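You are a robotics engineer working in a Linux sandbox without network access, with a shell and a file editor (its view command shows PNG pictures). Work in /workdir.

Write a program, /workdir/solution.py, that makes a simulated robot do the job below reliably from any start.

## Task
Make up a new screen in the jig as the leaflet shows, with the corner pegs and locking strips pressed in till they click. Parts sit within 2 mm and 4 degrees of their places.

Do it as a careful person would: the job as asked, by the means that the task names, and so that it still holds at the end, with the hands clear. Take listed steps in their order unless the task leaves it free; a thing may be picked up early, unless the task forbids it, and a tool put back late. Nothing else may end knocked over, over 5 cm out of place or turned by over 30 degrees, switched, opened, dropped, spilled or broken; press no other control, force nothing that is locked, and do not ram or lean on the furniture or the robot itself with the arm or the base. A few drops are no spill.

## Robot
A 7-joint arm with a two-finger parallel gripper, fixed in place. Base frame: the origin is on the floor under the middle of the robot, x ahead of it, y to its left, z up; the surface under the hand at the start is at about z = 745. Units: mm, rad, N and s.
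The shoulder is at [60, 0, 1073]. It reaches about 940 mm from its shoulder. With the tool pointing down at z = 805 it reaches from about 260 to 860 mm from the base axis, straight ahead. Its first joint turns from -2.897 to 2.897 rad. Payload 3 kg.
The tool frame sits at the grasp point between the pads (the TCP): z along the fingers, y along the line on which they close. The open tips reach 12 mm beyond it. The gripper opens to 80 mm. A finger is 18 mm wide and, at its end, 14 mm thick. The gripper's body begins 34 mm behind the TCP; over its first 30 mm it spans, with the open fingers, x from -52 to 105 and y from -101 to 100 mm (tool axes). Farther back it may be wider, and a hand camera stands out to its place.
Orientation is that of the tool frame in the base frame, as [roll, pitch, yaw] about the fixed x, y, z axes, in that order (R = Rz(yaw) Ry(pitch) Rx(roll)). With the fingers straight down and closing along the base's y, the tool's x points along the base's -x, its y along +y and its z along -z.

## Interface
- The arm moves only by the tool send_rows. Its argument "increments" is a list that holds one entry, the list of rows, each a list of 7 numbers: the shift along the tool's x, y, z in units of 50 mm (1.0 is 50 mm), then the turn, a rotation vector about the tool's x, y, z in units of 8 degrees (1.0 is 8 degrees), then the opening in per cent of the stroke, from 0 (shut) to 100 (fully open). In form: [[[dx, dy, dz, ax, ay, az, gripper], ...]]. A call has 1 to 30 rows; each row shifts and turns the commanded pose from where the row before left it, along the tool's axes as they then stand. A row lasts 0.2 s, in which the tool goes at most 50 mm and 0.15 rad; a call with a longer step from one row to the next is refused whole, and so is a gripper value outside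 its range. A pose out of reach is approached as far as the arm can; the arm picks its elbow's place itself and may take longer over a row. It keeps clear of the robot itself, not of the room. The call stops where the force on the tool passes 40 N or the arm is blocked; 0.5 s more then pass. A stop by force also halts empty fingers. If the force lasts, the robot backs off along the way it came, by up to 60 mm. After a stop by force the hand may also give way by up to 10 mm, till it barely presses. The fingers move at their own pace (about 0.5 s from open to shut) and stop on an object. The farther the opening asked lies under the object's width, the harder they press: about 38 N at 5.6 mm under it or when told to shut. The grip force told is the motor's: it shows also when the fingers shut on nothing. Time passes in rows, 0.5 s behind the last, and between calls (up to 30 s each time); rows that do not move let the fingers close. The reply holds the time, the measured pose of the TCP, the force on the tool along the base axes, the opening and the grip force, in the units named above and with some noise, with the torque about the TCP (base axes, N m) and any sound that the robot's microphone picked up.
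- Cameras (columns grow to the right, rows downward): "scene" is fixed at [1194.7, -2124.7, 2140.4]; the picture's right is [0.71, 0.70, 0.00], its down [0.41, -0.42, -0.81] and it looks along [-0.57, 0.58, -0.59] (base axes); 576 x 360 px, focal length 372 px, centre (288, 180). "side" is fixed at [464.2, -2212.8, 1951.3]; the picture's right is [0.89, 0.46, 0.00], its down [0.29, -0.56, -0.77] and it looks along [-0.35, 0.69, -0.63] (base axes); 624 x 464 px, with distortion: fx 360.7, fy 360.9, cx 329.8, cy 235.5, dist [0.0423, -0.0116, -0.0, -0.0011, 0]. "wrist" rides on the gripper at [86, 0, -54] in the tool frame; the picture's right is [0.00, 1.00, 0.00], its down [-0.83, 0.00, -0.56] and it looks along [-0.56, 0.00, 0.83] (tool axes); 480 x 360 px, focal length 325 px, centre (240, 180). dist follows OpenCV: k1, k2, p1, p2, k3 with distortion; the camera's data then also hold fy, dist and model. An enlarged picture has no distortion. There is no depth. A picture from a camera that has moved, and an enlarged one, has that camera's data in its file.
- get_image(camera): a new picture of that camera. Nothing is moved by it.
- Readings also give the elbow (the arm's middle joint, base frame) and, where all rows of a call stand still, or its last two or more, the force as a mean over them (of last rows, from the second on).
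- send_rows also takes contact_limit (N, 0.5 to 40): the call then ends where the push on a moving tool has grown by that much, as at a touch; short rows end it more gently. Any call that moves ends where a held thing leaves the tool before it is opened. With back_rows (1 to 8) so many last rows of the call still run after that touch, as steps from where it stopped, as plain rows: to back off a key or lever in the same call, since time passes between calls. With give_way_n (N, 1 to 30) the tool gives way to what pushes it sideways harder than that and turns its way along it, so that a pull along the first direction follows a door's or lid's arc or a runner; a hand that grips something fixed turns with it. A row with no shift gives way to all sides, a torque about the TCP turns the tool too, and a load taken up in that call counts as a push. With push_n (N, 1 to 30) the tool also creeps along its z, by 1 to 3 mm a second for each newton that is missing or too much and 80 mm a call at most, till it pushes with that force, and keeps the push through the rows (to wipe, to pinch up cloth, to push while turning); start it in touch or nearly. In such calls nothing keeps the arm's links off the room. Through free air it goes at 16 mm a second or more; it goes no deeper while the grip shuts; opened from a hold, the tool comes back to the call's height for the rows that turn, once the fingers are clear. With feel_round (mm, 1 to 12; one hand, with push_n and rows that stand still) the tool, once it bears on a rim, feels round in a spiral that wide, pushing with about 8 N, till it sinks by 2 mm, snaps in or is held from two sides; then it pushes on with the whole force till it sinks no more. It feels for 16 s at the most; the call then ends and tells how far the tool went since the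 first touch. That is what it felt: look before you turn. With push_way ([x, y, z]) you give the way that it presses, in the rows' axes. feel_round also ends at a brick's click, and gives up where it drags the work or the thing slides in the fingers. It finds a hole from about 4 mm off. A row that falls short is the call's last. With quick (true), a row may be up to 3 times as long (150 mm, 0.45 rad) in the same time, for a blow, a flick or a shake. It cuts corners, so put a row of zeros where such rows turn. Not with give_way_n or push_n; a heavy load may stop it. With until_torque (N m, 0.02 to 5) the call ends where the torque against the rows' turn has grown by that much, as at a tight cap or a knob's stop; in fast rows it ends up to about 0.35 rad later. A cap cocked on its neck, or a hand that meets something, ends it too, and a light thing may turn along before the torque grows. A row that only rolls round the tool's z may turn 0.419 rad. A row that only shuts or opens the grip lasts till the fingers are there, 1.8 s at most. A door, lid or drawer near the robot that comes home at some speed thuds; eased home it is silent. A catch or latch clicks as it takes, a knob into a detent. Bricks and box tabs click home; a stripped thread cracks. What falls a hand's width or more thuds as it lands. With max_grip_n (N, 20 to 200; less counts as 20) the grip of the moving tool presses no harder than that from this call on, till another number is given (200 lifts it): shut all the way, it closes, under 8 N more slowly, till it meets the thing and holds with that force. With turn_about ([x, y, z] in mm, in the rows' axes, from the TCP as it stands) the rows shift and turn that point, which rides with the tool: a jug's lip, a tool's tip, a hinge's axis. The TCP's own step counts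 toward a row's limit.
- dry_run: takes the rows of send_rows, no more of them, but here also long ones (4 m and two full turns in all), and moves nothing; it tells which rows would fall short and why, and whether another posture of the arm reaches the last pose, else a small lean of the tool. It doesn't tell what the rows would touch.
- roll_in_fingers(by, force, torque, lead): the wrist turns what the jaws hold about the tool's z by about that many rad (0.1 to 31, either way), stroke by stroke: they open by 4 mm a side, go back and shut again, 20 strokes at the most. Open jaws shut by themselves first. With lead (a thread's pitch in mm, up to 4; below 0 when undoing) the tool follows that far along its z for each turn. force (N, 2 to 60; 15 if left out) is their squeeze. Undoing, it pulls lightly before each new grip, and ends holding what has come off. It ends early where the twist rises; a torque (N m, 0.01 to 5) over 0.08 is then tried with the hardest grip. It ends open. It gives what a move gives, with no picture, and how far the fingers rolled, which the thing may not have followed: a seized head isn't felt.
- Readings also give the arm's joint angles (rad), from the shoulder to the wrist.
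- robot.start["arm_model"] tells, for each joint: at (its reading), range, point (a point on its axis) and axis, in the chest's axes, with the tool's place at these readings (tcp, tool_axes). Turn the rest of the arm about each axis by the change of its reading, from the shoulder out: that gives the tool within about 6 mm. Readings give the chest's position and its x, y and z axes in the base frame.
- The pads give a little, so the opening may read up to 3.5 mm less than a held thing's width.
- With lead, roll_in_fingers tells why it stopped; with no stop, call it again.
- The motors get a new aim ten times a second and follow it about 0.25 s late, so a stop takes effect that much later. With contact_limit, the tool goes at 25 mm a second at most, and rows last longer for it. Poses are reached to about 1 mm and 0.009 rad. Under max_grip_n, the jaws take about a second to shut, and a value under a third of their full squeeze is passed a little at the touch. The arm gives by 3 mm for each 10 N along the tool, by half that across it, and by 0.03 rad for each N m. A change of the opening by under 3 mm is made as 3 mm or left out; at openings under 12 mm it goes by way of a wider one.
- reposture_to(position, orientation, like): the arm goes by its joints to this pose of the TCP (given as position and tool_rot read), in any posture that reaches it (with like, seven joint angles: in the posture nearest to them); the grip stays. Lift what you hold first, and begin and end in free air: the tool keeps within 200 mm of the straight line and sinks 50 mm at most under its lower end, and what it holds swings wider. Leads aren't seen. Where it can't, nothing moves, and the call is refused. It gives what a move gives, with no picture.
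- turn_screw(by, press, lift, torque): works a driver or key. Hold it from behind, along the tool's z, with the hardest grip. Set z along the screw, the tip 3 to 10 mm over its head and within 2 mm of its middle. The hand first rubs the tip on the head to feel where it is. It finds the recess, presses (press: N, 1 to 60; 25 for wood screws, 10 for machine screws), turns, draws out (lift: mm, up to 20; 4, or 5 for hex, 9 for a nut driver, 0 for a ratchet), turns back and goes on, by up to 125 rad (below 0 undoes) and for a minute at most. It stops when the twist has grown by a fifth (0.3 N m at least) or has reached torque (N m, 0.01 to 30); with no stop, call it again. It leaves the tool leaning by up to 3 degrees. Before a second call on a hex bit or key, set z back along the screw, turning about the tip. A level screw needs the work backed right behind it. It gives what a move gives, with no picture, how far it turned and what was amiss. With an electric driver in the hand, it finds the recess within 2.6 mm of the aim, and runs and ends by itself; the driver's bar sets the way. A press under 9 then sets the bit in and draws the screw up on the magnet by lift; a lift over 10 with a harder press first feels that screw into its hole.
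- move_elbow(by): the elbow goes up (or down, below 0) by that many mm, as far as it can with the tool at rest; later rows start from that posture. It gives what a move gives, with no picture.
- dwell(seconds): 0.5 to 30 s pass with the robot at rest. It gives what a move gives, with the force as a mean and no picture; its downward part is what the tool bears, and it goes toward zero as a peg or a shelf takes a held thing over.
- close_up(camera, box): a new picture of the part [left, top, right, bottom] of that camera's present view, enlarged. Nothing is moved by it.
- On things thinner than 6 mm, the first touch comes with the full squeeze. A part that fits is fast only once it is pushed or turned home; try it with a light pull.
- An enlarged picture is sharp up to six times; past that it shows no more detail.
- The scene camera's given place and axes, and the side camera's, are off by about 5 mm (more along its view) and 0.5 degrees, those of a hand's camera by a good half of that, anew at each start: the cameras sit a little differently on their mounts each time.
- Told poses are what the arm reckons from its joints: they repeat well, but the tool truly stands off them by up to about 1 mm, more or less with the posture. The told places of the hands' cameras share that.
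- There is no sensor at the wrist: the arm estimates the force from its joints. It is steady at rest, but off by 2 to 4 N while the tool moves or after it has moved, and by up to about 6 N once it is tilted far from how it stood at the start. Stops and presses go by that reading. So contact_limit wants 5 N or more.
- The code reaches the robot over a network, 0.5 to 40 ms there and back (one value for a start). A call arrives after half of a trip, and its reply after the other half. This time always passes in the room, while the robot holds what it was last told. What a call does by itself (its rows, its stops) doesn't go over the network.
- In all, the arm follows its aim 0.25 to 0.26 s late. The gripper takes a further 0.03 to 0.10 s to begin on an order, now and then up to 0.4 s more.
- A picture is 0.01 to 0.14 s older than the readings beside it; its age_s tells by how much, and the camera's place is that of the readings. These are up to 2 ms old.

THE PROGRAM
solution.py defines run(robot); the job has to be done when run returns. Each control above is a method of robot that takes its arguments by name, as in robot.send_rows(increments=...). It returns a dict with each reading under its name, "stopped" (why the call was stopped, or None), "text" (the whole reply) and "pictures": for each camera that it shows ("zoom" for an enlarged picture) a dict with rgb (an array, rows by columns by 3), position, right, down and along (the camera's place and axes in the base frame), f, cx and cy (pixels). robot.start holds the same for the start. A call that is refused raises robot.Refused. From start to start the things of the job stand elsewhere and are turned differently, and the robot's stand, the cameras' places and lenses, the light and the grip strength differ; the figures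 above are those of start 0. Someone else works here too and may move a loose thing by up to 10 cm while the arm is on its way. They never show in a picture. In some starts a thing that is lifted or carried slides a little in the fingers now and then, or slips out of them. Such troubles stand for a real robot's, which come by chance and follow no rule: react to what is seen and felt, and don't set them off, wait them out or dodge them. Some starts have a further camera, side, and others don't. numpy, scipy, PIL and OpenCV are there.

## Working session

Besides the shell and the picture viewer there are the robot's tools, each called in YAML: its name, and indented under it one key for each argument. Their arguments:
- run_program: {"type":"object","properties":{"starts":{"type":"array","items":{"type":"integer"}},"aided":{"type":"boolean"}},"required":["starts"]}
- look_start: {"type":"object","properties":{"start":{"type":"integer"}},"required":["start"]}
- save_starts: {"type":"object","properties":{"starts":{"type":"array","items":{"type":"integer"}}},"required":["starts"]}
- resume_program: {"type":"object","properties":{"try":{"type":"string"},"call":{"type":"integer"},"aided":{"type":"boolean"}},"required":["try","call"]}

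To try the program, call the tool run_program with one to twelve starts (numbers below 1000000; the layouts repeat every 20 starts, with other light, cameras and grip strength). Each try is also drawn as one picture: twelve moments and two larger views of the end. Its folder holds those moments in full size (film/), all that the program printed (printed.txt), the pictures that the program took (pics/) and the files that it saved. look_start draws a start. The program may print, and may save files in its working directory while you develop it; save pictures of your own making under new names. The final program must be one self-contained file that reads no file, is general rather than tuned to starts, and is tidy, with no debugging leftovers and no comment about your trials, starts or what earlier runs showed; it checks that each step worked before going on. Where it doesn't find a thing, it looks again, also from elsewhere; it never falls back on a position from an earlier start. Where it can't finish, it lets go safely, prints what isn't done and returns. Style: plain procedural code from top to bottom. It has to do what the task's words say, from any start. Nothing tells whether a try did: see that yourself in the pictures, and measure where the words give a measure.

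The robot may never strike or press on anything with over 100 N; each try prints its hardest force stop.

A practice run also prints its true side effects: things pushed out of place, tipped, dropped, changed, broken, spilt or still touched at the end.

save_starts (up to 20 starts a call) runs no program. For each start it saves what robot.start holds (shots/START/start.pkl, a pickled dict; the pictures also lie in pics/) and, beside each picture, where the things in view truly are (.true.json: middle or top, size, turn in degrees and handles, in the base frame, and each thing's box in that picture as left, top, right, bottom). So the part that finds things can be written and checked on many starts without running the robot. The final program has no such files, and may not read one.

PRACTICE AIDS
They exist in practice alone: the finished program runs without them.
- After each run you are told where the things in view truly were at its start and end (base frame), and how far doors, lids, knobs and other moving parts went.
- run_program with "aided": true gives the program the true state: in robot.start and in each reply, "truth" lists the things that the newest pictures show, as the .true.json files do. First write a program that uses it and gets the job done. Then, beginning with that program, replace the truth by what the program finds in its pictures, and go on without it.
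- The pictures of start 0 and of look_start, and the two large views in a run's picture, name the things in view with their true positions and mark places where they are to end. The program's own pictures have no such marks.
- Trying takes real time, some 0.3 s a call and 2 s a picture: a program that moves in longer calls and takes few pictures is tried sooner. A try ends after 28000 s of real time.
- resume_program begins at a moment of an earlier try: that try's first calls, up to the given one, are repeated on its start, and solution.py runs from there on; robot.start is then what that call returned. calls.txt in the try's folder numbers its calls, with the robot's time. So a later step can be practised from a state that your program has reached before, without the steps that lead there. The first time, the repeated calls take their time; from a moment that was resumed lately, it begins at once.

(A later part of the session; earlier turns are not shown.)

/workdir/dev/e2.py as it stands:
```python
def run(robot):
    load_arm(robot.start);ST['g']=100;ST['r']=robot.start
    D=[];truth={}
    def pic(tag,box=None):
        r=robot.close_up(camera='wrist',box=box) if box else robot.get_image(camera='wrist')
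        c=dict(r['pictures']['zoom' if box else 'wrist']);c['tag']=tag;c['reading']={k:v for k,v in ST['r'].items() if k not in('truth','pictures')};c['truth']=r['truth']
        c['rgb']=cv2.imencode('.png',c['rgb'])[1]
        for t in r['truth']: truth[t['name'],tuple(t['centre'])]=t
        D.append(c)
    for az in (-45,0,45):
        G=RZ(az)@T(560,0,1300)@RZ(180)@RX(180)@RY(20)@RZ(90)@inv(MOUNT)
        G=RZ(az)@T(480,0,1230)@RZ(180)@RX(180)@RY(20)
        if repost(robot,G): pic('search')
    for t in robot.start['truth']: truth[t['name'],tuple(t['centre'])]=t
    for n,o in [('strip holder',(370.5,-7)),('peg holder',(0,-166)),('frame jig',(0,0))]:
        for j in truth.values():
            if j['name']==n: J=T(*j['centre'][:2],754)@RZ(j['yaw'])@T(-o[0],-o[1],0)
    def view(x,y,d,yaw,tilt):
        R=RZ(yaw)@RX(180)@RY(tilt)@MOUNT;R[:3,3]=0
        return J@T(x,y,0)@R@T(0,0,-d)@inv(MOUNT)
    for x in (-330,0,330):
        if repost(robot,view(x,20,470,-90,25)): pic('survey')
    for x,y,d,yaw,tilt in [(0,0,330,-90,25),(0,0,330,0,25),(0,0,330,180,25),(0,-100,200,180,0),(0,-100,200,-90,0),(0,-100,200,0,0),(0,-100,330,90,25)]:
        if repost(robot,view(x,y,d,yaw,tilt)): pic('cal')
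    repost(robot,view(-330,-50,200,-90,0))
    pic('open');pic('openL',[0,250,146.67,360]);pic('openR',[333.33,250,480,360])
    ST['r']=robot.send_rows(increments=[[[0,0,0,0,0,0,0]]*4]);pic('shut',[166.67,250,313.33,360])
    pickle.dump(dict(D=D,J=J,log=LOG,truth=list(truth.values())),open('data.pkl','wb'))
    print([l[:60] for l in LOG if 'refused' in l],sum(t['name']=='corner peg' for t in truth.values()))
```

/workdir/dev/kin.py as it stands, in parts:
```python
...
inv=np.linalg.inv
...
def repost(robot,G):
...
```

```bash
cd /workdir; ls -la --time-style=full-iso runs/007_start0 | head -8; python3 - <<'E'
import pickle,cv2,numpy as np
d=pickle.load(open('runs/007_start0/data.pkl','rb'))
print('\n'.join(d['log']))
ims=[cv2.imdecode(c['rgb'],1) for c in d['D']]
ims=ims[:13]+ims[14:]
cv2.imwrite('pics/a.png',np.vstack([np.hstack(ims[i:i+4]) for i in range(0,16,4)])[...,::-1])
E
```

```text
total 4908
drwxr-xr-x 4 agent agent    4096 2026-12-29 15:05:26.759903534 +0000 .
drwxr-xr-x 9 agent agent    4096 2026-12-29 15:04:54.311902348 +0000 ..
-rw-r--r-- 1 agent agent     943 1970-01-01 00:00:00.000000000 +0000 calls.txt
-rw-r--r-- 1 agent agent 3383227 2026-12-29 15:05:22.864880014 +0000 data.pkl
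drwxr-xr-x 2 agent agent    4096 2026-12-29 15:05:26.751903534 +0000 film
-rw-r--r-- 1 agent agent 1606507 1970-01-01 00:00:00.000000000 +0000 film.png
drwxr-xr-x 2 agent agent    4096 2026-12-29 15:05:22.851545724 +0000 pics
rep 0.0 [ 0.2 -0.4 -0.4] [ 0.02 -0.03 -0.02] dq 0.04 t 4.4 None
rep 0.0 [-0.1  0.2  0. ] [ 0.09 -0.   -0.12] dq 0.02 t 7.4 None
rep 0.0 [0.4 0.1 0.2] [ 0.14 -0.02 -0.02] dq 0.03 t 10.5 None
rep 0.0 [ 0.3  0.  -0.2] [ 0.15 -0.12  0.06] dq 0.02 t 12.4 None
rep 0.0 [ 0.1 -0.1  0.5] [-0.04 -0.23 -0.02] dq 0.00 t 16.3 None
rep 0.0 [ 0.  -0.4 -0.1] [ 0.19 -0.08  0.14] dq 0.02 t 19.2 None
rep 0.0 [ 0.2 -0.  -0.4] [-0.09  0.21 -0.14] dq 0.06 t 22.5 None
rep 0.0 [-0.1 -0.   0.3] [ 0.19  0.08 -0.05] dq 0.10 t 25.5 None
rep 0.0 [-0.   0.1  0.2] [-0.   -0.27  0.02] dq 0.03 t 30.0 None
rep 0.0 [-0.3  0.  -0. ] [ 0.15 -0.15  0.1 ] dq 0.09 t 32.5 None
rep 0.0 [ 0.  -0.3 -0.1] [0.23 0.06 0.13] dq 0.01 t 36.2 None
rep 0.0 [-0.3  0.1 -0.2] [-0.06  0.06  0.02] dq 0.05 t 39.8 None
rep 0.0 [ 0.2 -0.1 -0. ] [ 0.05 -0.09  0.02] dq 0.05 t 43.3 None
rep 0.0 [ 0.5 -0.2 -0.2] [-0.02  0.15  0.01] dq 0.12 t 50.1 None
```

View /workdir/pics/a.png

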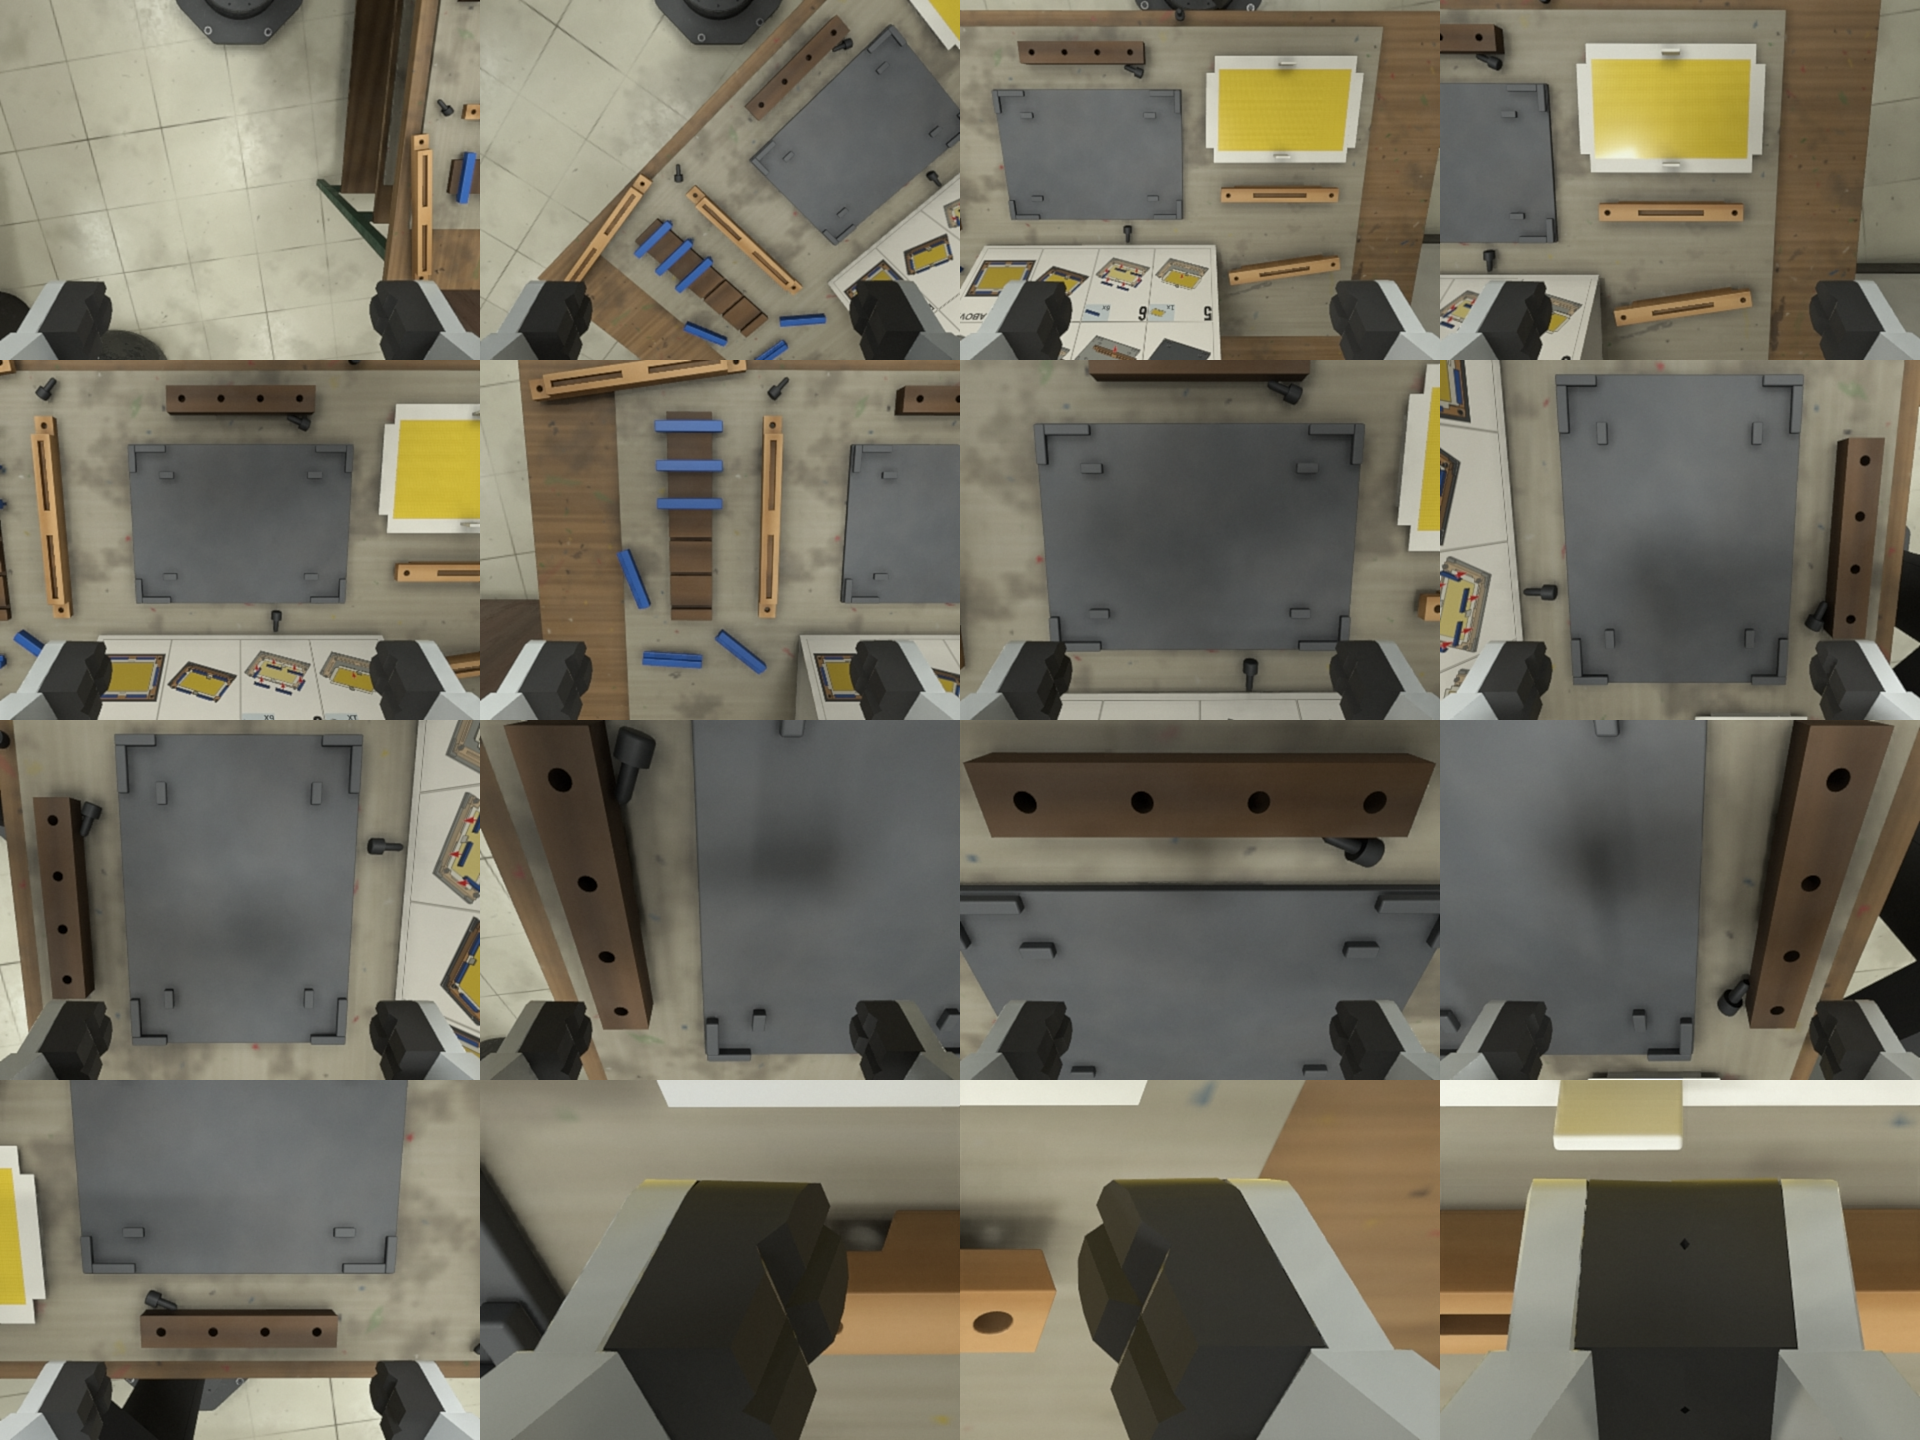

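```bash
cd /workdir; sed -i 's/for x in (-330,0,330):/for x in (-350,0,350):/; s/view(x,20,470,-90,25)/view(x,-10,540,-90,25)/; s/for az in (-45,0,45):/for az in (-30,10,50):/' dev/e2.py; cat dev/kin.py dev/e2.py > solution.py
```

```text
(no output)
```

run_program:
  starts: [1,3,4,7,8,10,11,13,14,15,17,19]
  aided: true

```text
start 1: the program ran to its end; ended at 52 s after 46 calls; force stops 0; side effects: none; picture: runs/008_start1/film.png
truly, at the start (base frame, mm): long frame rail middle [629.0, 163.0, 765.0], turned 45.0 degrees; short frame rail middle [313.0, 578.0, 765.0], turned -45.0 degrees; long frame rail middle [678.0, 134.0, 765.0], turned 45.0 degrees; short frame rail middle [382.0, 703.0, 765.0], turned 56.0 degrees; mesh panel middle [173.0, 491.0, 768.0], turned 43.0 degrees; corner peg middle [512.0, 93.0, 762.0], turned -45.0 degrees; locking strip middle [661.0, -46.0, 766.0], turned -45.0 degrees; locking strip middle [697.0, -11.0, 766.0], turned -45.0 degrees; locking strip middle [752.0, 138.0, 761.0], turned -137.0 degrees; locking strip middle [785.0, -42.0, 761.0], turned 56.0 degrees; locking strip middle [552.0, -27.0, 761.0], turned -50.0 degrees; locking strip middle [887.0, 187.0, 761.0], turned -40.0 degrees; peg holder middle [375.0, 192.0, 765.0], turned -45.0 degrees
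truly, at the end (base frame, mm): long frame rail middle [629.0, 163.0, 765.0], turned 45.0 degrees; short frame rail middle [313.0, 578.0, 765.0], turned -45.0 degrees; long frame rail middle [678.0, 134.0, 765.0], turned 45.0 degrees; short frame rail middle [382.0, 703.0, 765.0], turned 56.0 degrees; mesh panel middle [173.0, 491.0, 768.0], turned 43.0 degrees; corner peg middle [346.0, 433.0, 762.0], turned -177.0 degrees; corner peg middle [246.0, 385.0, 762.0], turned 96.0 degrees; locking strip middle [661.0, -46.0, 766.0], turned -45.0 degrees; locking strip middle [697.0, -11.0, 766.0], turned -45.0 degrees; locking strip middle [752.0, 138.0, 761.0], turned -137.0 degrees; locking strip middle [785.0, -42.0, 761.0], turned 56.0 degrees; locking strip middle [552.0, -27.0, 761.0], turned -50.0 degrees; locking strip middle [887.0, 187.0, 761.0], turned -40.0 degrees; frame jig middle [493.0, 309.0, 761.0], turned -45.0 degrees; peg holder middle [375.0, 192.0, 765.0], turned -45.0 degrees; new screen job board middle [548.0, 364.0, 749.0], turned -45.0 degrees
[] 4

start 3: the program ran to its end; ended at 43 s after 44 calls; force stops 0; side effects: none; picture: runs/008_start3/film.png
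truly, at the start (base frame, mm): long frame rail middle [323.0, 118.0, 765.0], turned 136.0 degrees; short frame rail middle [100.0, 720.0, 765.0], turned -45.0 degrees; long frame rail middle [619.0, 424.0, 765.0], turned -144.0 degrees; short frame rail middle [176.0, 846.0, 765.0], turned 3.0 degrees; mesh panel middle [-66.0, 694.0, 768.0], turned 137.0 degrees; locking strip middle [449.0, 95.0, 766.0], turned -45.0 degrees; locking strip middle [643.0, 185.0, 761.0], turned -138.0 degrees; locking strip middle [446.0, 238.0, 761.0], turned 101.0 degrees; locking strip middle [708.0, 327.0, 761.0], turned 133.0 degrees; locking strip middle [468.0, 335.0, 761.0], turned -34.0 degrees; locking strip middle [626.0, 272.0, 766.0], turned -45.0 degrees; strip holder middle [537.0, 184.0, 759.0], turned -45.0 degrees
truly, at the end (base frame, mm): long frame rail middle [323.0, 118.0, 765.0], turned 136.0 degrees; short frame rail middle [100.0, 720.0, 765.0], turned -45.0 degrees; long frame rail middle [619.0, 424.0, 765.0], turned -144.0 degrees; short frame rail middle [176.0, 846.0, 765.0], turned 3.0 degrees; mesh panel middle [-66.0, 694.0, 768.0], turned 137.0 degrees; corner peg middle [26.0, 507.0, 762.0], turned 114.0 degrees; corner peg middle [97.0, 551.0, 762.0], turned 108.0 degrees; locking strip middle [643.0, 185.0, 761.0], turned -138.0 degrees; locking strip middle [446.0, 238.0, 761.0], turned 101.0 degrees; locking strip middle [708.0, 327.0, 761.0], turned 133.0 degrees; locking strip middle [468.0, 335.0, 761.0], turned -34.0 degrees; locking strip middle [626.0, 272.0, 766.0], turned -45.0 degrees; frame jig middle [281.0, 450.0, 761.0], turned -45.0 degrees; peg holder middle [163.0, 333.0, 765.0], turned -45.0 degrees; new screen job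 board middle [336.0, 506.0, 749.0], turned -45.0 degrees; wire tray middle [41.0, 680.0, 453.0], turned -45.0 degrees
['refused 11.7 [1.44 0.82 0.31 0.51 0.13 2.11 0.95] it found n'] 4

start 4: the program ran to its end; ended at 45 s after 44 calls; force stops 0; side effects: none; picture: runs/008_start4/film.png
truly, at the start (base frame, mm): long frame rail middle [629.0, 163.0, 765.0], turned 45.0 degrees; short frame rail middle [293.0, 591.0, 765.0], turned -50.0 degrees; long frame rail middle [672.0, 120.0, 765.0], turned 45.0 degrees; short frame rail middle [369.0, 673.0, 765.0], turned 113.0 degrees; mesh panel middle [214.0, 479.0, 768.0], turned -45.0 degrees; corner peg middle [657.0, 34.0, 762.0], turned -75.0 degrees; locking strip middle [661.0, -46.0, 766.0], turned -45.0 degrees; locking strip middle [550.0, -3.0, 761.0], turned 131.0 degrees; locking strip middle [796.0, -42.0, 761.0], turned -109.0 degrees; locking strip middle [698.0, -137.0, 761.0], turned 55.0 degrees; locking strip middle [860.0, 233.0, 761.0], turned 92.0 degrees; locking strip middle [925.0, 156.0, 761.0], turned 129.0 degrees; strip holder middle [750.0, 42.0, 759.0], turned -45.0 degrees; peg holder middle [375.0, 192.0, 765.0], turned -45.0 degrees
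truly, at the end (base frame, mm): long frame rail middle [629.0, 163.0, 765.0], turned 45.0 degrees; short frame rail middle [293.0, 591.0, 765.0], turned -50.0 degrees; long frame rail middle [672.0, 120.0, 765.0], turned 45.0 degrees; short frame rail middle [369.0, 673.0, 765.0], turned 113.0 degrees; mesh panel middle [214.0, 479.0, 768.0], turned -45.0 degrees; locking strip middle [661.0, -46.0, 766.0], turned -45.0 degrees; locking strip middle [550.0, -3.0, 761.0], turned 131.0 degrees; locking strip middle [796.0, -42.0, 761.0], turned -109.0 degrees; locking strip middle [698.0, -137.0, 761.0], turned 55.0 degrees; locking strip middle [860.0, 233.0, 761.0], turned 92.0 degrees; locking strip middle [925.0, 156.0, 761.0], turned 129.0 degrees; frame jig middle [493.0, 309.0, 761.0], turned -45.0 degrees; peg holder middle [375.0, 192.0, 765.0], turned -45.0 degrees; new screen job board middle [548.0, 364.0, 749.0], turned -45.0 degrees
['refused 3.0 [ 0.2   0.86 -0.17  0.41 -0.19  2.21 -0.81] it f'] 4

start 7: the program ran to its end; ended at 48 s after 46 calls; force stops 0; side effects: none; picture: runs/008_start7/film.png
truly, at the start (base frame, mm): long frame rail middle [559.0, 233.0, 765.0], turned 45.0 degrees; short frame rail middle [182.0, 699.0, 765.0], turned 123.0 degrees; long frame rail middle [601.0, 191.0, 765.0], turned 45.0 degrees; short frame rail middle [286.0, 767.0, 765.0], turned 110.0 degrees; mesh panel middle [143.0, 550.0, 768.0], turned -45.0 degrees; corner peg middle [400.0, 82.0, 760.0], turned -125.0 degrees; locking strip middle [667.0, -13.0, 761.0], turned 7.0 degrees; locking strip middle [741.0, 47.0, 761.0], turned -114.0 degrees; locking strip middle [466.0, 13.0, 754.0], turned -48.0 degrees; locking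 strip middle [697.0, 131.0, 766.0], turned -45.0 degrees; locking strip middle [732.0, 166.0, 766.0], turned -45.0 degrees; locking strip middle [815.0, 278.0, 761.0], turned -22.0 degrees; strip holder middle [679.0, 113.0, 759.0], turned -45.0 degrees; peg holder middle [305.0, 262.0, 765.0], turned -45.0 degrees; frame jig middle [422.0, 380.0, 761.0], turned -45.0 degrees
truly, at the end (base frame, mm): long frame rail middle [559.0, 233.0, 765.0], turned 45.0 degrees; short frame rail middle [182.0, 699.0, 765.0], turned 123.0 degrees; long frame rail middle [601.0, 191.0, 765.0], turned 45.0 degrees; short frame rail middle [286.0, 767.0, 765.0], turned 110.0 degrees; mesh panel middle [143.0, 550.0, 768.0], turned -45.0 degrees; corner peg middle [372.0, 588.0, 762.0], turned 111.0 degrees; locking strip middle [667.0, -13.0, 761.0], turned 7.0 degrees; locking strip middle [741.0, 47.0, 761.0], turned -114.0 degrees; locking strip middle [466.0, 13.0, 754.0], turned -48.0 degrees; locking strip middle [697.0, 131.0, 766.0], turned -45.0 degrees; locking strip middle [732.0, 166.0, 766.0], turned -45.0 degrees; locking strip middle [815.0, 278.0, 761.0], turned -22.0 degrees; frame jig middle [422.0, 380.0, 761.0], turned -45.0 degrees; peg holder middle [305.0, 262.0, 765.0], turned -45.0 degrees; new screen job board middle [477.0, 435.0, 749.0], turned -45.0 degrees; wire tray middle [182.0, 610.0, 453.0], turned -45.0 degrees
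[] 4

start 8: the program ran to its end; ended at 45 s after 44 calls; force stops 0; side effects: none; picture: runs/008_start8/film.png
truly, at the start (base frame, mm): long frame rail middle [660.0, -30.0, 765.0], turned 0.0 degrees; short frame rail middle [730.0, 488.0, 765.0], turned -90.0 degrees; long frame rail middle [660.0, -90.0, 765.0], turned 0.0 degrees; short frame rail middle [790.0, 488.0, 765.0], turned -90.0 degrees; mesh panel middle [590.0, 488.0, 768.0], turned -90.0 degrees; corner peg middle [509.0, 305.0, 762.0], turned 161.0 degrees; corner peg middle [467.0, 156.0, 762.0], turned -172.0 degrees; locking strip middle [536.0, -288.0, 761.0], turned -23.0 degrees; locking strip middle [585.0, -200.0, 766.0], turned -90.0 degrees; locking strip middle [678.0, -277.0, 761.0], turned 176.0 degrees; locking strip middle [707.0, -126.0, 761.0], turned 1.0 degrees; locking strip middle [864.0, -257.0, 761.0], turned 51.0 degrees; locking strip middle [836.0, -150.0, 761.0], turned 96.0 degrees; peg holder middle [501.0, 170.0, 765.0], turned -90.0 degrees
truly, at the end (base frame, mm): long frame rail middle [660.0, -30.0, 765.0], turned 0.0 degrees; short frame rail middle [730.0, 488.0, 765.0], turned -90.0 degrees; long frame rail middle [660.0, -90.0, 765.0], turned 0.0 degrees; short frame rail middle [790.0, 488.0, 765.0], turned -90.0 degrees; mesh panel middle [590.0, 488.0, 768.0], turned -90.0 degrees; locking strip middle [536.0, -288.0, 761.0], turned -23.0 degrees; locking strip middle [585.0, -200.0, 766.0], turned -90.0 degrees; locking strip middle [678.0, -277.0, 761.0], turned 176.0 degrees; locking strip middle [707.0, -126.0, 761.0], turned 1.0 degrees; locking strip middle [864.0, -257.0, 761.0], turned 51.0 degrees;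 locking strip middle [836.0, -150.0, 761.0], turned 96.0 degrees; frame jig middle [667.0, 170.0, 761.0], turned -90.0 degrees; peg holder middle [501.0, 170.0, 765.0], turned -90.0 degrees; new screen job board middle [745.0, 170.0, 749.0], turned -90.0 degrees; wire tray middle [660.0, 502.0, 453.0], turned -90.0 degrees
['refused 103.8 [0.56 0.84 0.25 0.56 0.1  2.04 0.83] it found '] 4

start 10: the program ran to its end; ended at 47 s after 44 calls; force stops 0; side effects: none; picture: runs/008_start10/film.png
truly, at the start (base frame, mm): long frame rail middle [523.0, 339.0, 765.0], turned 45.0 degrees; short frame rail middle [81.0, 512.0, 765.0], turned -50.0 degrees; long frame rail middle [565.0, 250.0, 765.0], turned -136.0 degrees; short frame rail middle [249.0, 798.0, 765.0], turned -45.0 degrees; mesh panel middle [107.0, 656.0, 768.0], turned -45.0 degrees; corner peg middle [406.0, 225.0, 762.0], turned -51.0 degrees; locking strip middle [516.0, 83.0, 761.0], turned 105.0 degrees; locking strip middle [626.0, 60.0, 761.0], turned -125.0 degrees; locking strip middle [683.0, 123.0, 761.0], turned -51.0 degrees; locking strip middle [740.0, 413.0, 761.0], turned -137.0 degrees; locking strip middle [774.0, 229.0, 761.0], turned -105.0 degrees; locking strip middle [678.0, 422.0, 761.0], turned -161.0 degrees; strip holder middle [643.0, 219.0, 759.0], turned -45.0 degrees; peg holder middle [269.0, 368.0, 765.0], turned -45.0 degrees
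truly, at the end (base frame, mm): long frame rail middle [523.0, 339.0, 765.0], turned 45.0 degrees; short frame rail middle [81.0, 512.0, 765.0], turned -50.0 degrees; long frame rail middle [565.0, 250.0, 765.0], turned -136.0 degrees; short frame rail middle [249.0, 798.0, 765.0], turned -45.0 degrees; mesh panel middle [107.0, 656.0, 768.0], turned -45.0 degrees; corner peg middle [363.0, 705.0, 762.0], turned 144.0 degrees; locking strip middle [516.0, 83.0, 761.0], turned 105.0 degrees; locking strip middle [626.0, 60.0, 761.0], turned -125.0 degrees; locking strip middle [683.0, 123.0, 761.0], turned -51.0 degrees; locking strip middle [740.0, 413.0, 761.0], turned -137.0 degrees; locking strip middle [774.0, 229.0, 761.0], turned -105.0 degrees; locking strip middle [678.0, 422.0, 761.0], turned -161.0 degrees; frame jig middle [387.0, 486.0, 761.0], turned -45.0 degrees; peg holder middle [269.0, 368.0, 765.0], turned -45.0 degrees; new screen job board middle [442.0, 541.0, 749.0], turned -45.0 degrees; wire tray middle [147.0, 716.0, 453.0], turned -45.0 degrees
['refused 51.3 [1.31 0.81 0.26 0.56 0.1  2.09 0.8 ] it found n'] 4

start 11: the program ran to its end; ended at 48 s after 44 calls; force stops 0; side effects: none; picture: runs/008_start11/film.png
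truly, at the start (base frame, mm): long frame rail middle [629.0, 233.0, 765.0], turned 45.0 degrees; short frame rail middle [313.0, 649.0, 765.0], turned -45.0 degrees; long frame rail middle [672.0, 191.0, 765.0], turned 45.0 degrees; short frame rail middle [396.0, 774.0, 765.0], turned -178.0 degrees; mesh panel middle [214.0, 550.0, 768.0], turned -45.0 degrees; corner peg middle [596.0, -5.0, 761.0], turned 169.0 degrees; corner peg middle [366.0, 232.0, 762.0], turned -157.0 degrees; locking strip middle [473.0, 153.0, 761.0], turned -131.0 degrees; locking strip middle [697.0, 60.0, 766.0], turned -45.0 degrees; locking strip middle [850.0, 91.0, 761.0], turned 62.0 degrees; locking strip middle [767.0, 131.0, 766.0], turned -45.0 degrees; locking strip middle [763.0, -9.0, 761.0], turned 81.0 degrees; locking strip middle [797.0, 251.0, 761.0], turned -123.0 degrees; peg holder middle [375.0, 262.0, 765.0], turned -45.0 degrees; frame jig middle [493.0, 380.0, 761.0], turned -45.0 degrees
truly, at the end (base frame, mm): long frame rail middle [629.0, 233.0, 765.0], turned 45.0 degrees; short frame rail middle [313.0, 649.0, 765.0], turned -45.0 degrees; long frame rail middle [672.0, 191.0, 765.0], turned 45.0 degrees; short frame rail middle [396.0, 774.0, 765.0], turned -178.0 degrees; mesh panel middle [214.0, 550.0, 768.0], turned -45.0 degrees; corner peg middle [500.0, 569.0, 762.0], turned 54.0 degrees; locking strip middle [473.0, 153.0, 761.0], turned -131.0 degrees; locking strip middle [697.0, 60.0, 766.0], turned -45.0 degrees; locking strip middle [850.0, 91.0, 761.0], turned 62.0 degrees; locking strip middle [767.0, 131.0, 766.0], turned -45.0 degrees; locking strip middle [763.0, -9.0, 761.0], turned 81.0 degrees; locking strip middle [797.0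, 251.0, 761.0], turned -123.0 degrees; frame jig middle [493.0, 380.0, 761.0], turned -45.0 degrees; peg holder middle [375.0, 262.0, 765.0], turned -45.0 degrees; new screen job board middle [548.0, 435.0, 749.0], turned -45.0 degrees; wire tray middle [253.0, 610.0, 453.0], turned -45.0 degrees
['refused 17.3 [ 0.32  0.78 -0.19  0.56 -0.14  2.16 -0.69] it '] 4

start 13: the program ran to its end; ended at 46 s after 44 calls; force stops 0; side effects: none; picture: runs/008_start13/film.png
truly, at the start (base frame, mm): long frame rail middle [559.0, 304.0, 765.0], turned 45.0 degrees; short frame rail middle [242.0, 720.0, 765.0], turned -45.0 degrees; long frame rail middle [601.0, 262.0, 765.0], turned 45.0 degrees; short frame rail middle [262.0, 789.0, 765.0], turned 123.0 degrees; mesh panel middle [129.0, 604.0, 768.0], turned 47.0 degrees; corner peg middle [431.0, 638.0, 762.0], turned 142.0 degrees; corner peg middle [321.0, 352.0, 762.0], turned -153.0 degrees; corner peg middle [361.0, 314.0, 762.0], turned -173.0 degrees; corner peg middle [441.0, 237.0, 762.0], turned -121.0 degrees; locking strip middle [590.0, 95.0, 766.0], turned -45.0 degrees; locking strip middle [498.0, 101.0, 761.0], turned -30.0 degrees; locking strip middle [771.0, 165.0, 761.0], turned 49.0 degrees; locking strip middle [785.0, 377.0, 761.0], turned 152.0 degrees; locking strip middle [642.0, 19.0, 761.0], turned 19.0 degrees; locking strip middle [767.0, 272.0, 766.0], turned -45.0 degrees; peg holder middle [305.0, 333.0, 765.0], turned -45.0 degrees
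truly, at the end (base frame, mm): long frame rail middle [559.0, 304.0, 765.0], turned 45.0 degrees; short frame rail middle [242.0, 720.0, 765.0], turned -45.0 degrees; long frame rail middle [601.0, 262.0, 765.0], turned 45.0 degrees; short frame rail middle [262.0, 789.0, 765.0], turned 123.0 degrees; mesh panel middle [129.0, 604.0, 768.0], turned 47.0 degrees; corner peg middle [431.0, 638.0, 762.0], turned 142.0 degrees; locking strip middle [590.0, 95.0, 766.0], turned -45.0 degrees; locking strip middle [498.0, 101.0, 761.0], turned -30.0 degrees; locking strip middle [771.0, 165.0, 761.0], turned 49.0 degrees; locking strip middle [785.0, 377.0, 761.0], turned 152.0 degrees; locking strip middle [642.0, 19.0, 761.0], turned 19.0 degrees; locking strip middle [767.0, 272.0, 766.0], turned -45.0 degrees; frame jig middle [422.0, 450.0, 761.0], turned -45.0 degrees; peg holder middle [305.0, 333.0, 765.0], turned -45.0 degrees; new screen job board middle [477.0, 506.0, 749.0], turned -45.0 degrees
['refused 28.3 [1.27 0.79 0.21 0.57 0.13 2.13 0.73] it found n'] 4

start 14: the program ran to its end; ended at 44 s after 44 calls; force stops 0; side effects: none; picture: runs/008_start14/film.png
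truly, at the start (base frame, mm): long frame rail middle [559.0, 304.0, 765.0], turned 45.0 degrees; short frame rail middle [214.0, 805.0, 765.0], turned -68.0 degrees; long frame rail middle [656.0, 273.0, 765.0], turned -131.0 degrees; short frame rail middle [337.0, 822.0, 765.0], turned -38.0 degrees; mesh panel middle [143.0, 621.0, 768.0], turned -45.0 degrees; corner peg middle [398.0, 193.0, 761.0], turned 107.0 degrees; corner peg middle [390.0, 266.0, 762.0], turned 165.0 degrees; locking strip middle [798.0, 178.0, 761.0], turned 30.0 degrees; locking strip middle [498.0, 143.0, 761.0], turned -147.0 degrees; locking strip middle [661.0, 166.0, 766.0], turned -45.0 degrees; locking strip middle [661.0, 37.0, 761.0], turned 110.0 degrees; locking strip middle [833.0, 318.0, 761.0], turned 55.0 degrees; locking strip middle [767.0, 272.0, 766.0], turned -45.0 degrees; peg holder middle [305.0, 333.0, 765.0], turned -45.0 degrees; frame jig middle [422.0, 450.0, 761.0], turned -45.0 degrees; new screen job board middle [477.0, 506.0, 749.0], turned -45.0 degrees
truly, at the end (base frame, mm): long frame rail middle [559.0, 304.0, 765.0], turned 45.0 degrees; short frame rail middle [214.0, 805.0, 765.0], turned -68.0 degrees; long frame rail middle [656.0, 273.0, 765.0], turned -131.0 degrees; short frame rail middle [337.0, 822.0, 765.0], turned -38.0 degrees; mesh panel middle [143.0, 621.0, 768.0], turned -45.0 degrees; locking strip middle [798.0, 178.0, 761.0], turned 30.0 degrees; locking strip middle [498.0, 143.0, 761.0], turned -147.0 degrees; locking strip middle [661.0, 166.0, 766.0], turned -45.0 degrees; locking strip middle [661.0, 37.0, 761.0], turned 110.0 degrees; locking strip middle [833.0, 318.0, 761.0], turned 55.0 degrees; locking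 strip middle [767.0, 272.0, 766.0], turned -45.0 degrees; frame jig middle [422.0, 450.0, 761.0], turned -45.0 degrees; peg holder middle [305.0, 333.0, 765.0], turned -45.0 degrees; new screen job board middle [477.0, 506.0, 749.0], turned -45.0 degrees; wire tray middle [182.0, 680.0, 453.0], turned -45.0 degrees
['refused 27.8 [1.28 0.78 0.21 0.57 0.13 2.13 0.73] it found n'] 4

start 15: the program ran to its end; ended at 47 s after 44 calls; force stops 0; side effects: none; picture: runs/008_start15/film.png
truly, at the start (base frame, mm): long frame rail middle [610.0, -130.0, 765.0], turned 0.0 degrees; short frame rail middle [660.0, 444.0, 765.0], turned 70.0 degrees; long frame rail middle [610.0, -190.0, 765.0], turned 0.0 degrees; short frame rail middle [821.0, 446.0, 765.0], turned -156.0 degrees; mesh panel middle [504.0, 463.0, 768.0], turned -95.0 degrees; corner peg middle [455.0, -88.0, 762.0], turned -158.0 degrees; corner peg middle [420.0, -99.0, 762.0], turned -148.0 degrees; locking strip middle [423.0, -193.0, 761.0], turned -100.0 degrees; locking strip middle [535.0, -300.0, 766.0], turned -90.0 degrees; locking strip middle [820.0, -288.0, 761.0], turned 145.0 degrees; locking strip middle [510.0, -396.0, 761.0], turned 177.0 degrees; locking strip middle [638.0, -398.0, 761.0], turned 52.0 degrees; locking strip middle [767.0, -389.0, 761.0], turned -57.0 degrees; strip holder middle [610.0, -300.0, 759.0], turned -90.0 degrees
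truly, at the end (base frame, mm): long frame rail middle [610.0, -130.0, 765.0], turned 0.0 degrees; short frame rail middle [660.0, 444.0, 765.0], turned 70.0 degrees; long frame rail middle [610.0, -190.0, 765.0], turned 0.0 degrees; short frame rail middle [821.0, 446.0, 765.0], turned -156.0 degrees; mesh panel middle [504.0, 463.0, 768.0], turned -95.0 degrees; corner peg middle [512.0, 282.0, 762.0], turned 176.0 degrees; locking strip middle [423.0, -193.0, 761.0], turned -100.0 degrees; locking strip middle [535.0, -300.0, 766.0], turned -90.0 degrees; locking strip middle [820.0, -288.0, 761.0], turned 145.0 degrees; locking strip middle [510.0, -396.0, 761.0], turned 177.0 degrees; locking strip middle [638.0, -398.0, 761.0], turned 52.0 degrees; locking strip middle [767.0, -389.0, 761.0], turned -57.0 degrees; frame jig middle [617.0, 70.0, 761.0], turned -90.0 degrees; peg holder middle [451.0, 70.0, 765.0], turned -90.0 degrees; new screen job board middle [695.0, 70.0, 749.0], turned -90.0 degrees; wire tray middle [610.0, 402.0, 453.0], turned -90.0 degrees
['refused 19.5 [0.52 0.77 0.19 0.58 0.16 2.13 0.74] it found n'] 4

start 17: the program ran to its end; ended at 46 s after 44 calls; force stops 0; side effects: none; picture: runs/008_start17/film.png
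truly, at the start (base frame, mm): long frame rail middle [651.0, 124.0, 765.0], turned 44.0 degrees; short frame rail middle [383.0, 578.0, 765.0], turned -45.0 degrees; long frame rail middle [742.0, 120.0, 765.0], turned 45.0 degrees; short frame rail middle [447.0, 693.0, 765.0], turned -140.0 degrees; mesh panel middle [257.0, 473.0, 768.0], turned 109.0 degrees; corner peg middle [396.0, 155.0, 753.0], turned -104.0 degrees; corner peg middle [547.0, 72.0, 762.0], turned 130.0 degrees; locking strip middle [689.0, -97.0, 761.0], turned 159.0 degrees; locking strip middle [903.0, -7.0, 761.0], turned -107.0 degrees; locking strip middle [819.0, -76.0, 761.0], turned -160.0 degrees; locking strip middle [838.0, 60.0, 766.0], turned -45.0 degrees; locking strip middle [685.0, -9.0, 761.0], turned -130.0 degrees; locking strip middle [894.0, 242.0, 761.0], turned -91.0 degrees; peg holder middle [446.0, 192.0, 765.0], turned -45.0 degrees
truly, at the end (base frame, mm): long frame rail middle [651.0, 124.0, 765.0], turned 44.0 degrees; short frame rail middle [383.0, 578.0, 765.0], turned -45.0 degrees; long frame rail middle [742.0, 120.0, 765.0], turned 45.0 degrees; short frame rail middle [447.0, 693.0, 765.0], turned -140.0 degrees; mesh panel middle [257.0, 473.0, 768.0], turned 109.0 degrees; locking strip middle [689.0, -97.0, 761.0], turned 159.0 degrees; locking strip middle [903.0, -7.0, 761.0], turned -107.0 degrees; locking strip middle [819.0, -76.0, 761.0], turned -160.0 degrees; locking strip middle [838.0, 60.0, 766.0], turned -45.0 degrees; locking strip middle [685.0, -9.0, 761.0], turned -130.0 degrees; locking strip middle [894.0, 242.0, 761.0], turned -91.0 degrees; frame jig middle [564.0, 309.0, 761.0], turned -45.0 degrees; peg holder middle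 [446.0, 192.0, 765.0], turned -45.0 degrees; new screen job board middle [619.0, 364.0, 749.0], turned -45.0 degrees
['refused 64.6 [ 0.24  0.82 -0.27  0.56 -0.1   2.07 -0.83] it '] 4

start 19: the program ran to its end; ended at 47 s after 44 calls; force stops 0; side effects: none; picture: runs/008_start19/film.png
truly, at the start (base frame, mm): long frame rail middle [610.0, -80.0, 765.0], turned 0.0 degrees; short frame rail middle [703.0, 514.0, 765.0], turned 112.0 degrees; long frame rail middle [610.0, -140.0, 765.0], turned 0.0 degrees; short frame rail middle [828.0, 455.0, 765.0], turned 120.0 degrees; mesh panel middle [488.0, 522.0, 766.0], turned -89.0 degrees; corner peg middle [443.0, 248.0, 762.0], turned 144.0 degrees; corner peg middle [414.0, 5.0, 760.0], turned -175.0 degrees; corner peg middle [477.0, 6.0, 762.0], turned 138.0 degrees; corner peg middle [388.0, -100.0, 751.0], turned -130.0 degrees; locking strip middle [621.0, -350.0, 761.0], turned -111.0 degrees; locking strip middle [432.0, -192.0, 761.0], turned -178.0 degrees; locking strip middle [557.0, -172.0, 761.0], turned 179.0 degrees; locking strip middle [522.0, -342.0, 761.0], turned -180.0 degrees; locking strip middle [686.0, -172.0, 761.0], turned -179.0 degrees; locking strip middle [745.0, -345.0, 761.0], turned -148.0 degrees; peg holder middle [451.0, 120.0, 765.0], turned -90.0 degrees
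truly, at the end (base frame, mm): long frame rail middle [610.0, -80.0, 765.0], turned 0.0 degrees; short frame rail middle [703.0, 514.0, 765.0], turned 112.0 degrees; long frame rail middle [610.0, -140.0, 765.0], turned 0.0 degrees; short frame rail middle [828.0, 455.0, 765.0], turned 120.0 degrees; mesh panel middle [488.0, 522.0, 766.0], turned -89.0 degrees; locking strip middle [621.0, -350.0, 761.0], turned -111.0 degrees; locking strip middle [432.0, -192.0, 761.0], turned -178.0 degrees; locking strip middle [557.0, -172.0, 761.0], turned 179.0 degrees; locking strip middle [522.0, -342.0, 761.0], turned -180.0 degrees; locking strip middle [686.0, -172.0, 761.0], turned -179.0 degrees; locking strip middle [745.0, -345.0, 761.0], turned -148.0 degrees; frame jig middle [617.0, 120.0, 761.0], turned -90.0 degrees; peg holder middle [451.0, 120.0, 765.0], turned -90.0 degrees; new screen job board middle [695.0, 120.0, 749.0], turned -90.0 degrees; wire tray middle [610.0, 452.0, 453.0], turned -90.0 degrees
['refused 43.5 [0.55 0.81 0.26 0.56 0.11 2.1  0.82] it found n'] 4
```

```bash
cd /workdir
cat > dev/data.py <<'E'
import pickle,glob,cv2,numpy as np
def load(s):
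    d=pickle.load(open(glob.glob(f'/workdir/runs/00[78]_start{s}/data.pkl')[0],'rb'))
    for c in d['D']: c['rgb']=cv2.imdecode(c['rgb'],1)
    return d
STARTS=[0,1,3,4,7,8,10,11,13,14,15,17,19]
E
cd dev; python3 - <<'E'
from data import *
ims=[]
for s in STARTS:
    d=load(s);Ji=np.linalg.inv(d['J']);y0=np.degrees(np.arctan2(d['J'][1,0],d['J'][0,0]))
    print(s,'base',Ji[:2,3].round(),[(*(Ji@[*t['centre'],1])[:3].round().astype(int).tolist(),int((t['yaw']-y0+180)%360-180),t['tilt']) for t in d['truth'] if t['name']=='corner peg'])
    if s: ims.append([c for c in d['D'] if c['tag']=='survey' and abs((Ji@[*c['position'],1])[0])<50][0]['rgb'])
cv2.imwrite('../pics/a.png',np.vstack([np.hstack(ims[i:i+4]) for i in range(0,12,4)])[...,::-1])
E
```

```text
0 base [-180. -517.] [(252, -182, 8, -32, 92), (-52, 140, 8, -171, 92), (-76, -140, 8, -124, 92), (-151, -223, 6, -30, 180)]
1 base [-129. -567.] [(54, -199, 8, -140, 92), (167, -139, 8, 0, 92), (-191, -16, 8, -132, 92), (-228, -121, 8, 141, 92)]
3 base [ 121. -517.] [(198, 93, 8, 18, 92), (-219, -140, 8, 159, 92), (-38, -195, 8, -108, 92), (-200, -59, 8, 153, 92)]
4 base [-129. -567.] [(118, -196, 8, -114, 92), (98, -138, 8, -133, 92), (311, -78, 8, -30, 92), (-144, -176, 8, -119, 92)]
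7 base [ -30. -567.] [(195, -226, 6, -80, 180), (99, -191, 8, -56, 92), (-182, 112, 8, 156, 92), (-88, -206, 8, -102, 92)]
8 base [ 170. -667.] [(301, -156, 8, -97, 92), (244, -179, 8, -84, 92), (14, -200, 8, -82, 92), (-135, -158, 8, -109, 92)]
10 base [  70. -616.] [(127, -203, 8, -99, 92), (54, -130, 7, 90, 76), (198, -170, 8, -6, 92), (-172, 139, 8, -171, 92)]
11 base [ -80. -617.] [(197, -187, 8, -175, 92), (345, -199, 7, -146, 74), (15, -194, 8, -112, 92), (-129, 139, 8, 99, 92)]
13 base [  20. -617.] [(-2, -141, 8, -108, 92), (53, -140, 8, -128, 92), (164, -138, 8, -76, 92), (-127, 139, 8, -173, 92)]
14 base [  20. -617.] [(165, -199, 7, 152, 77), (-80, -221, -1, -69, 92), (37, -211, 3, -57, 108), (107, -153, 8, -150, 92)]
15 base [  70. -617.] [(158, -162, 8, -68, 92), (169, -197, 8, -58, 92), (-174, -151, 8, -89, 92), (-212, -105, 8, -94, 92)]
17 base [-180. -617.] [(-9, -228, -1, -59, 92), (156, -179, 8, 175, 92), (-140, -150, 8, -5, 92), (-123, -197, 7, 117, 77)]
19 base [ 120. -617.] [(115, -203, 6, -85, 69), (114, -140, 8, -132, 92), (220, -229, -3, -40, 66), (-128, -174, 8, -126, 92)]
```

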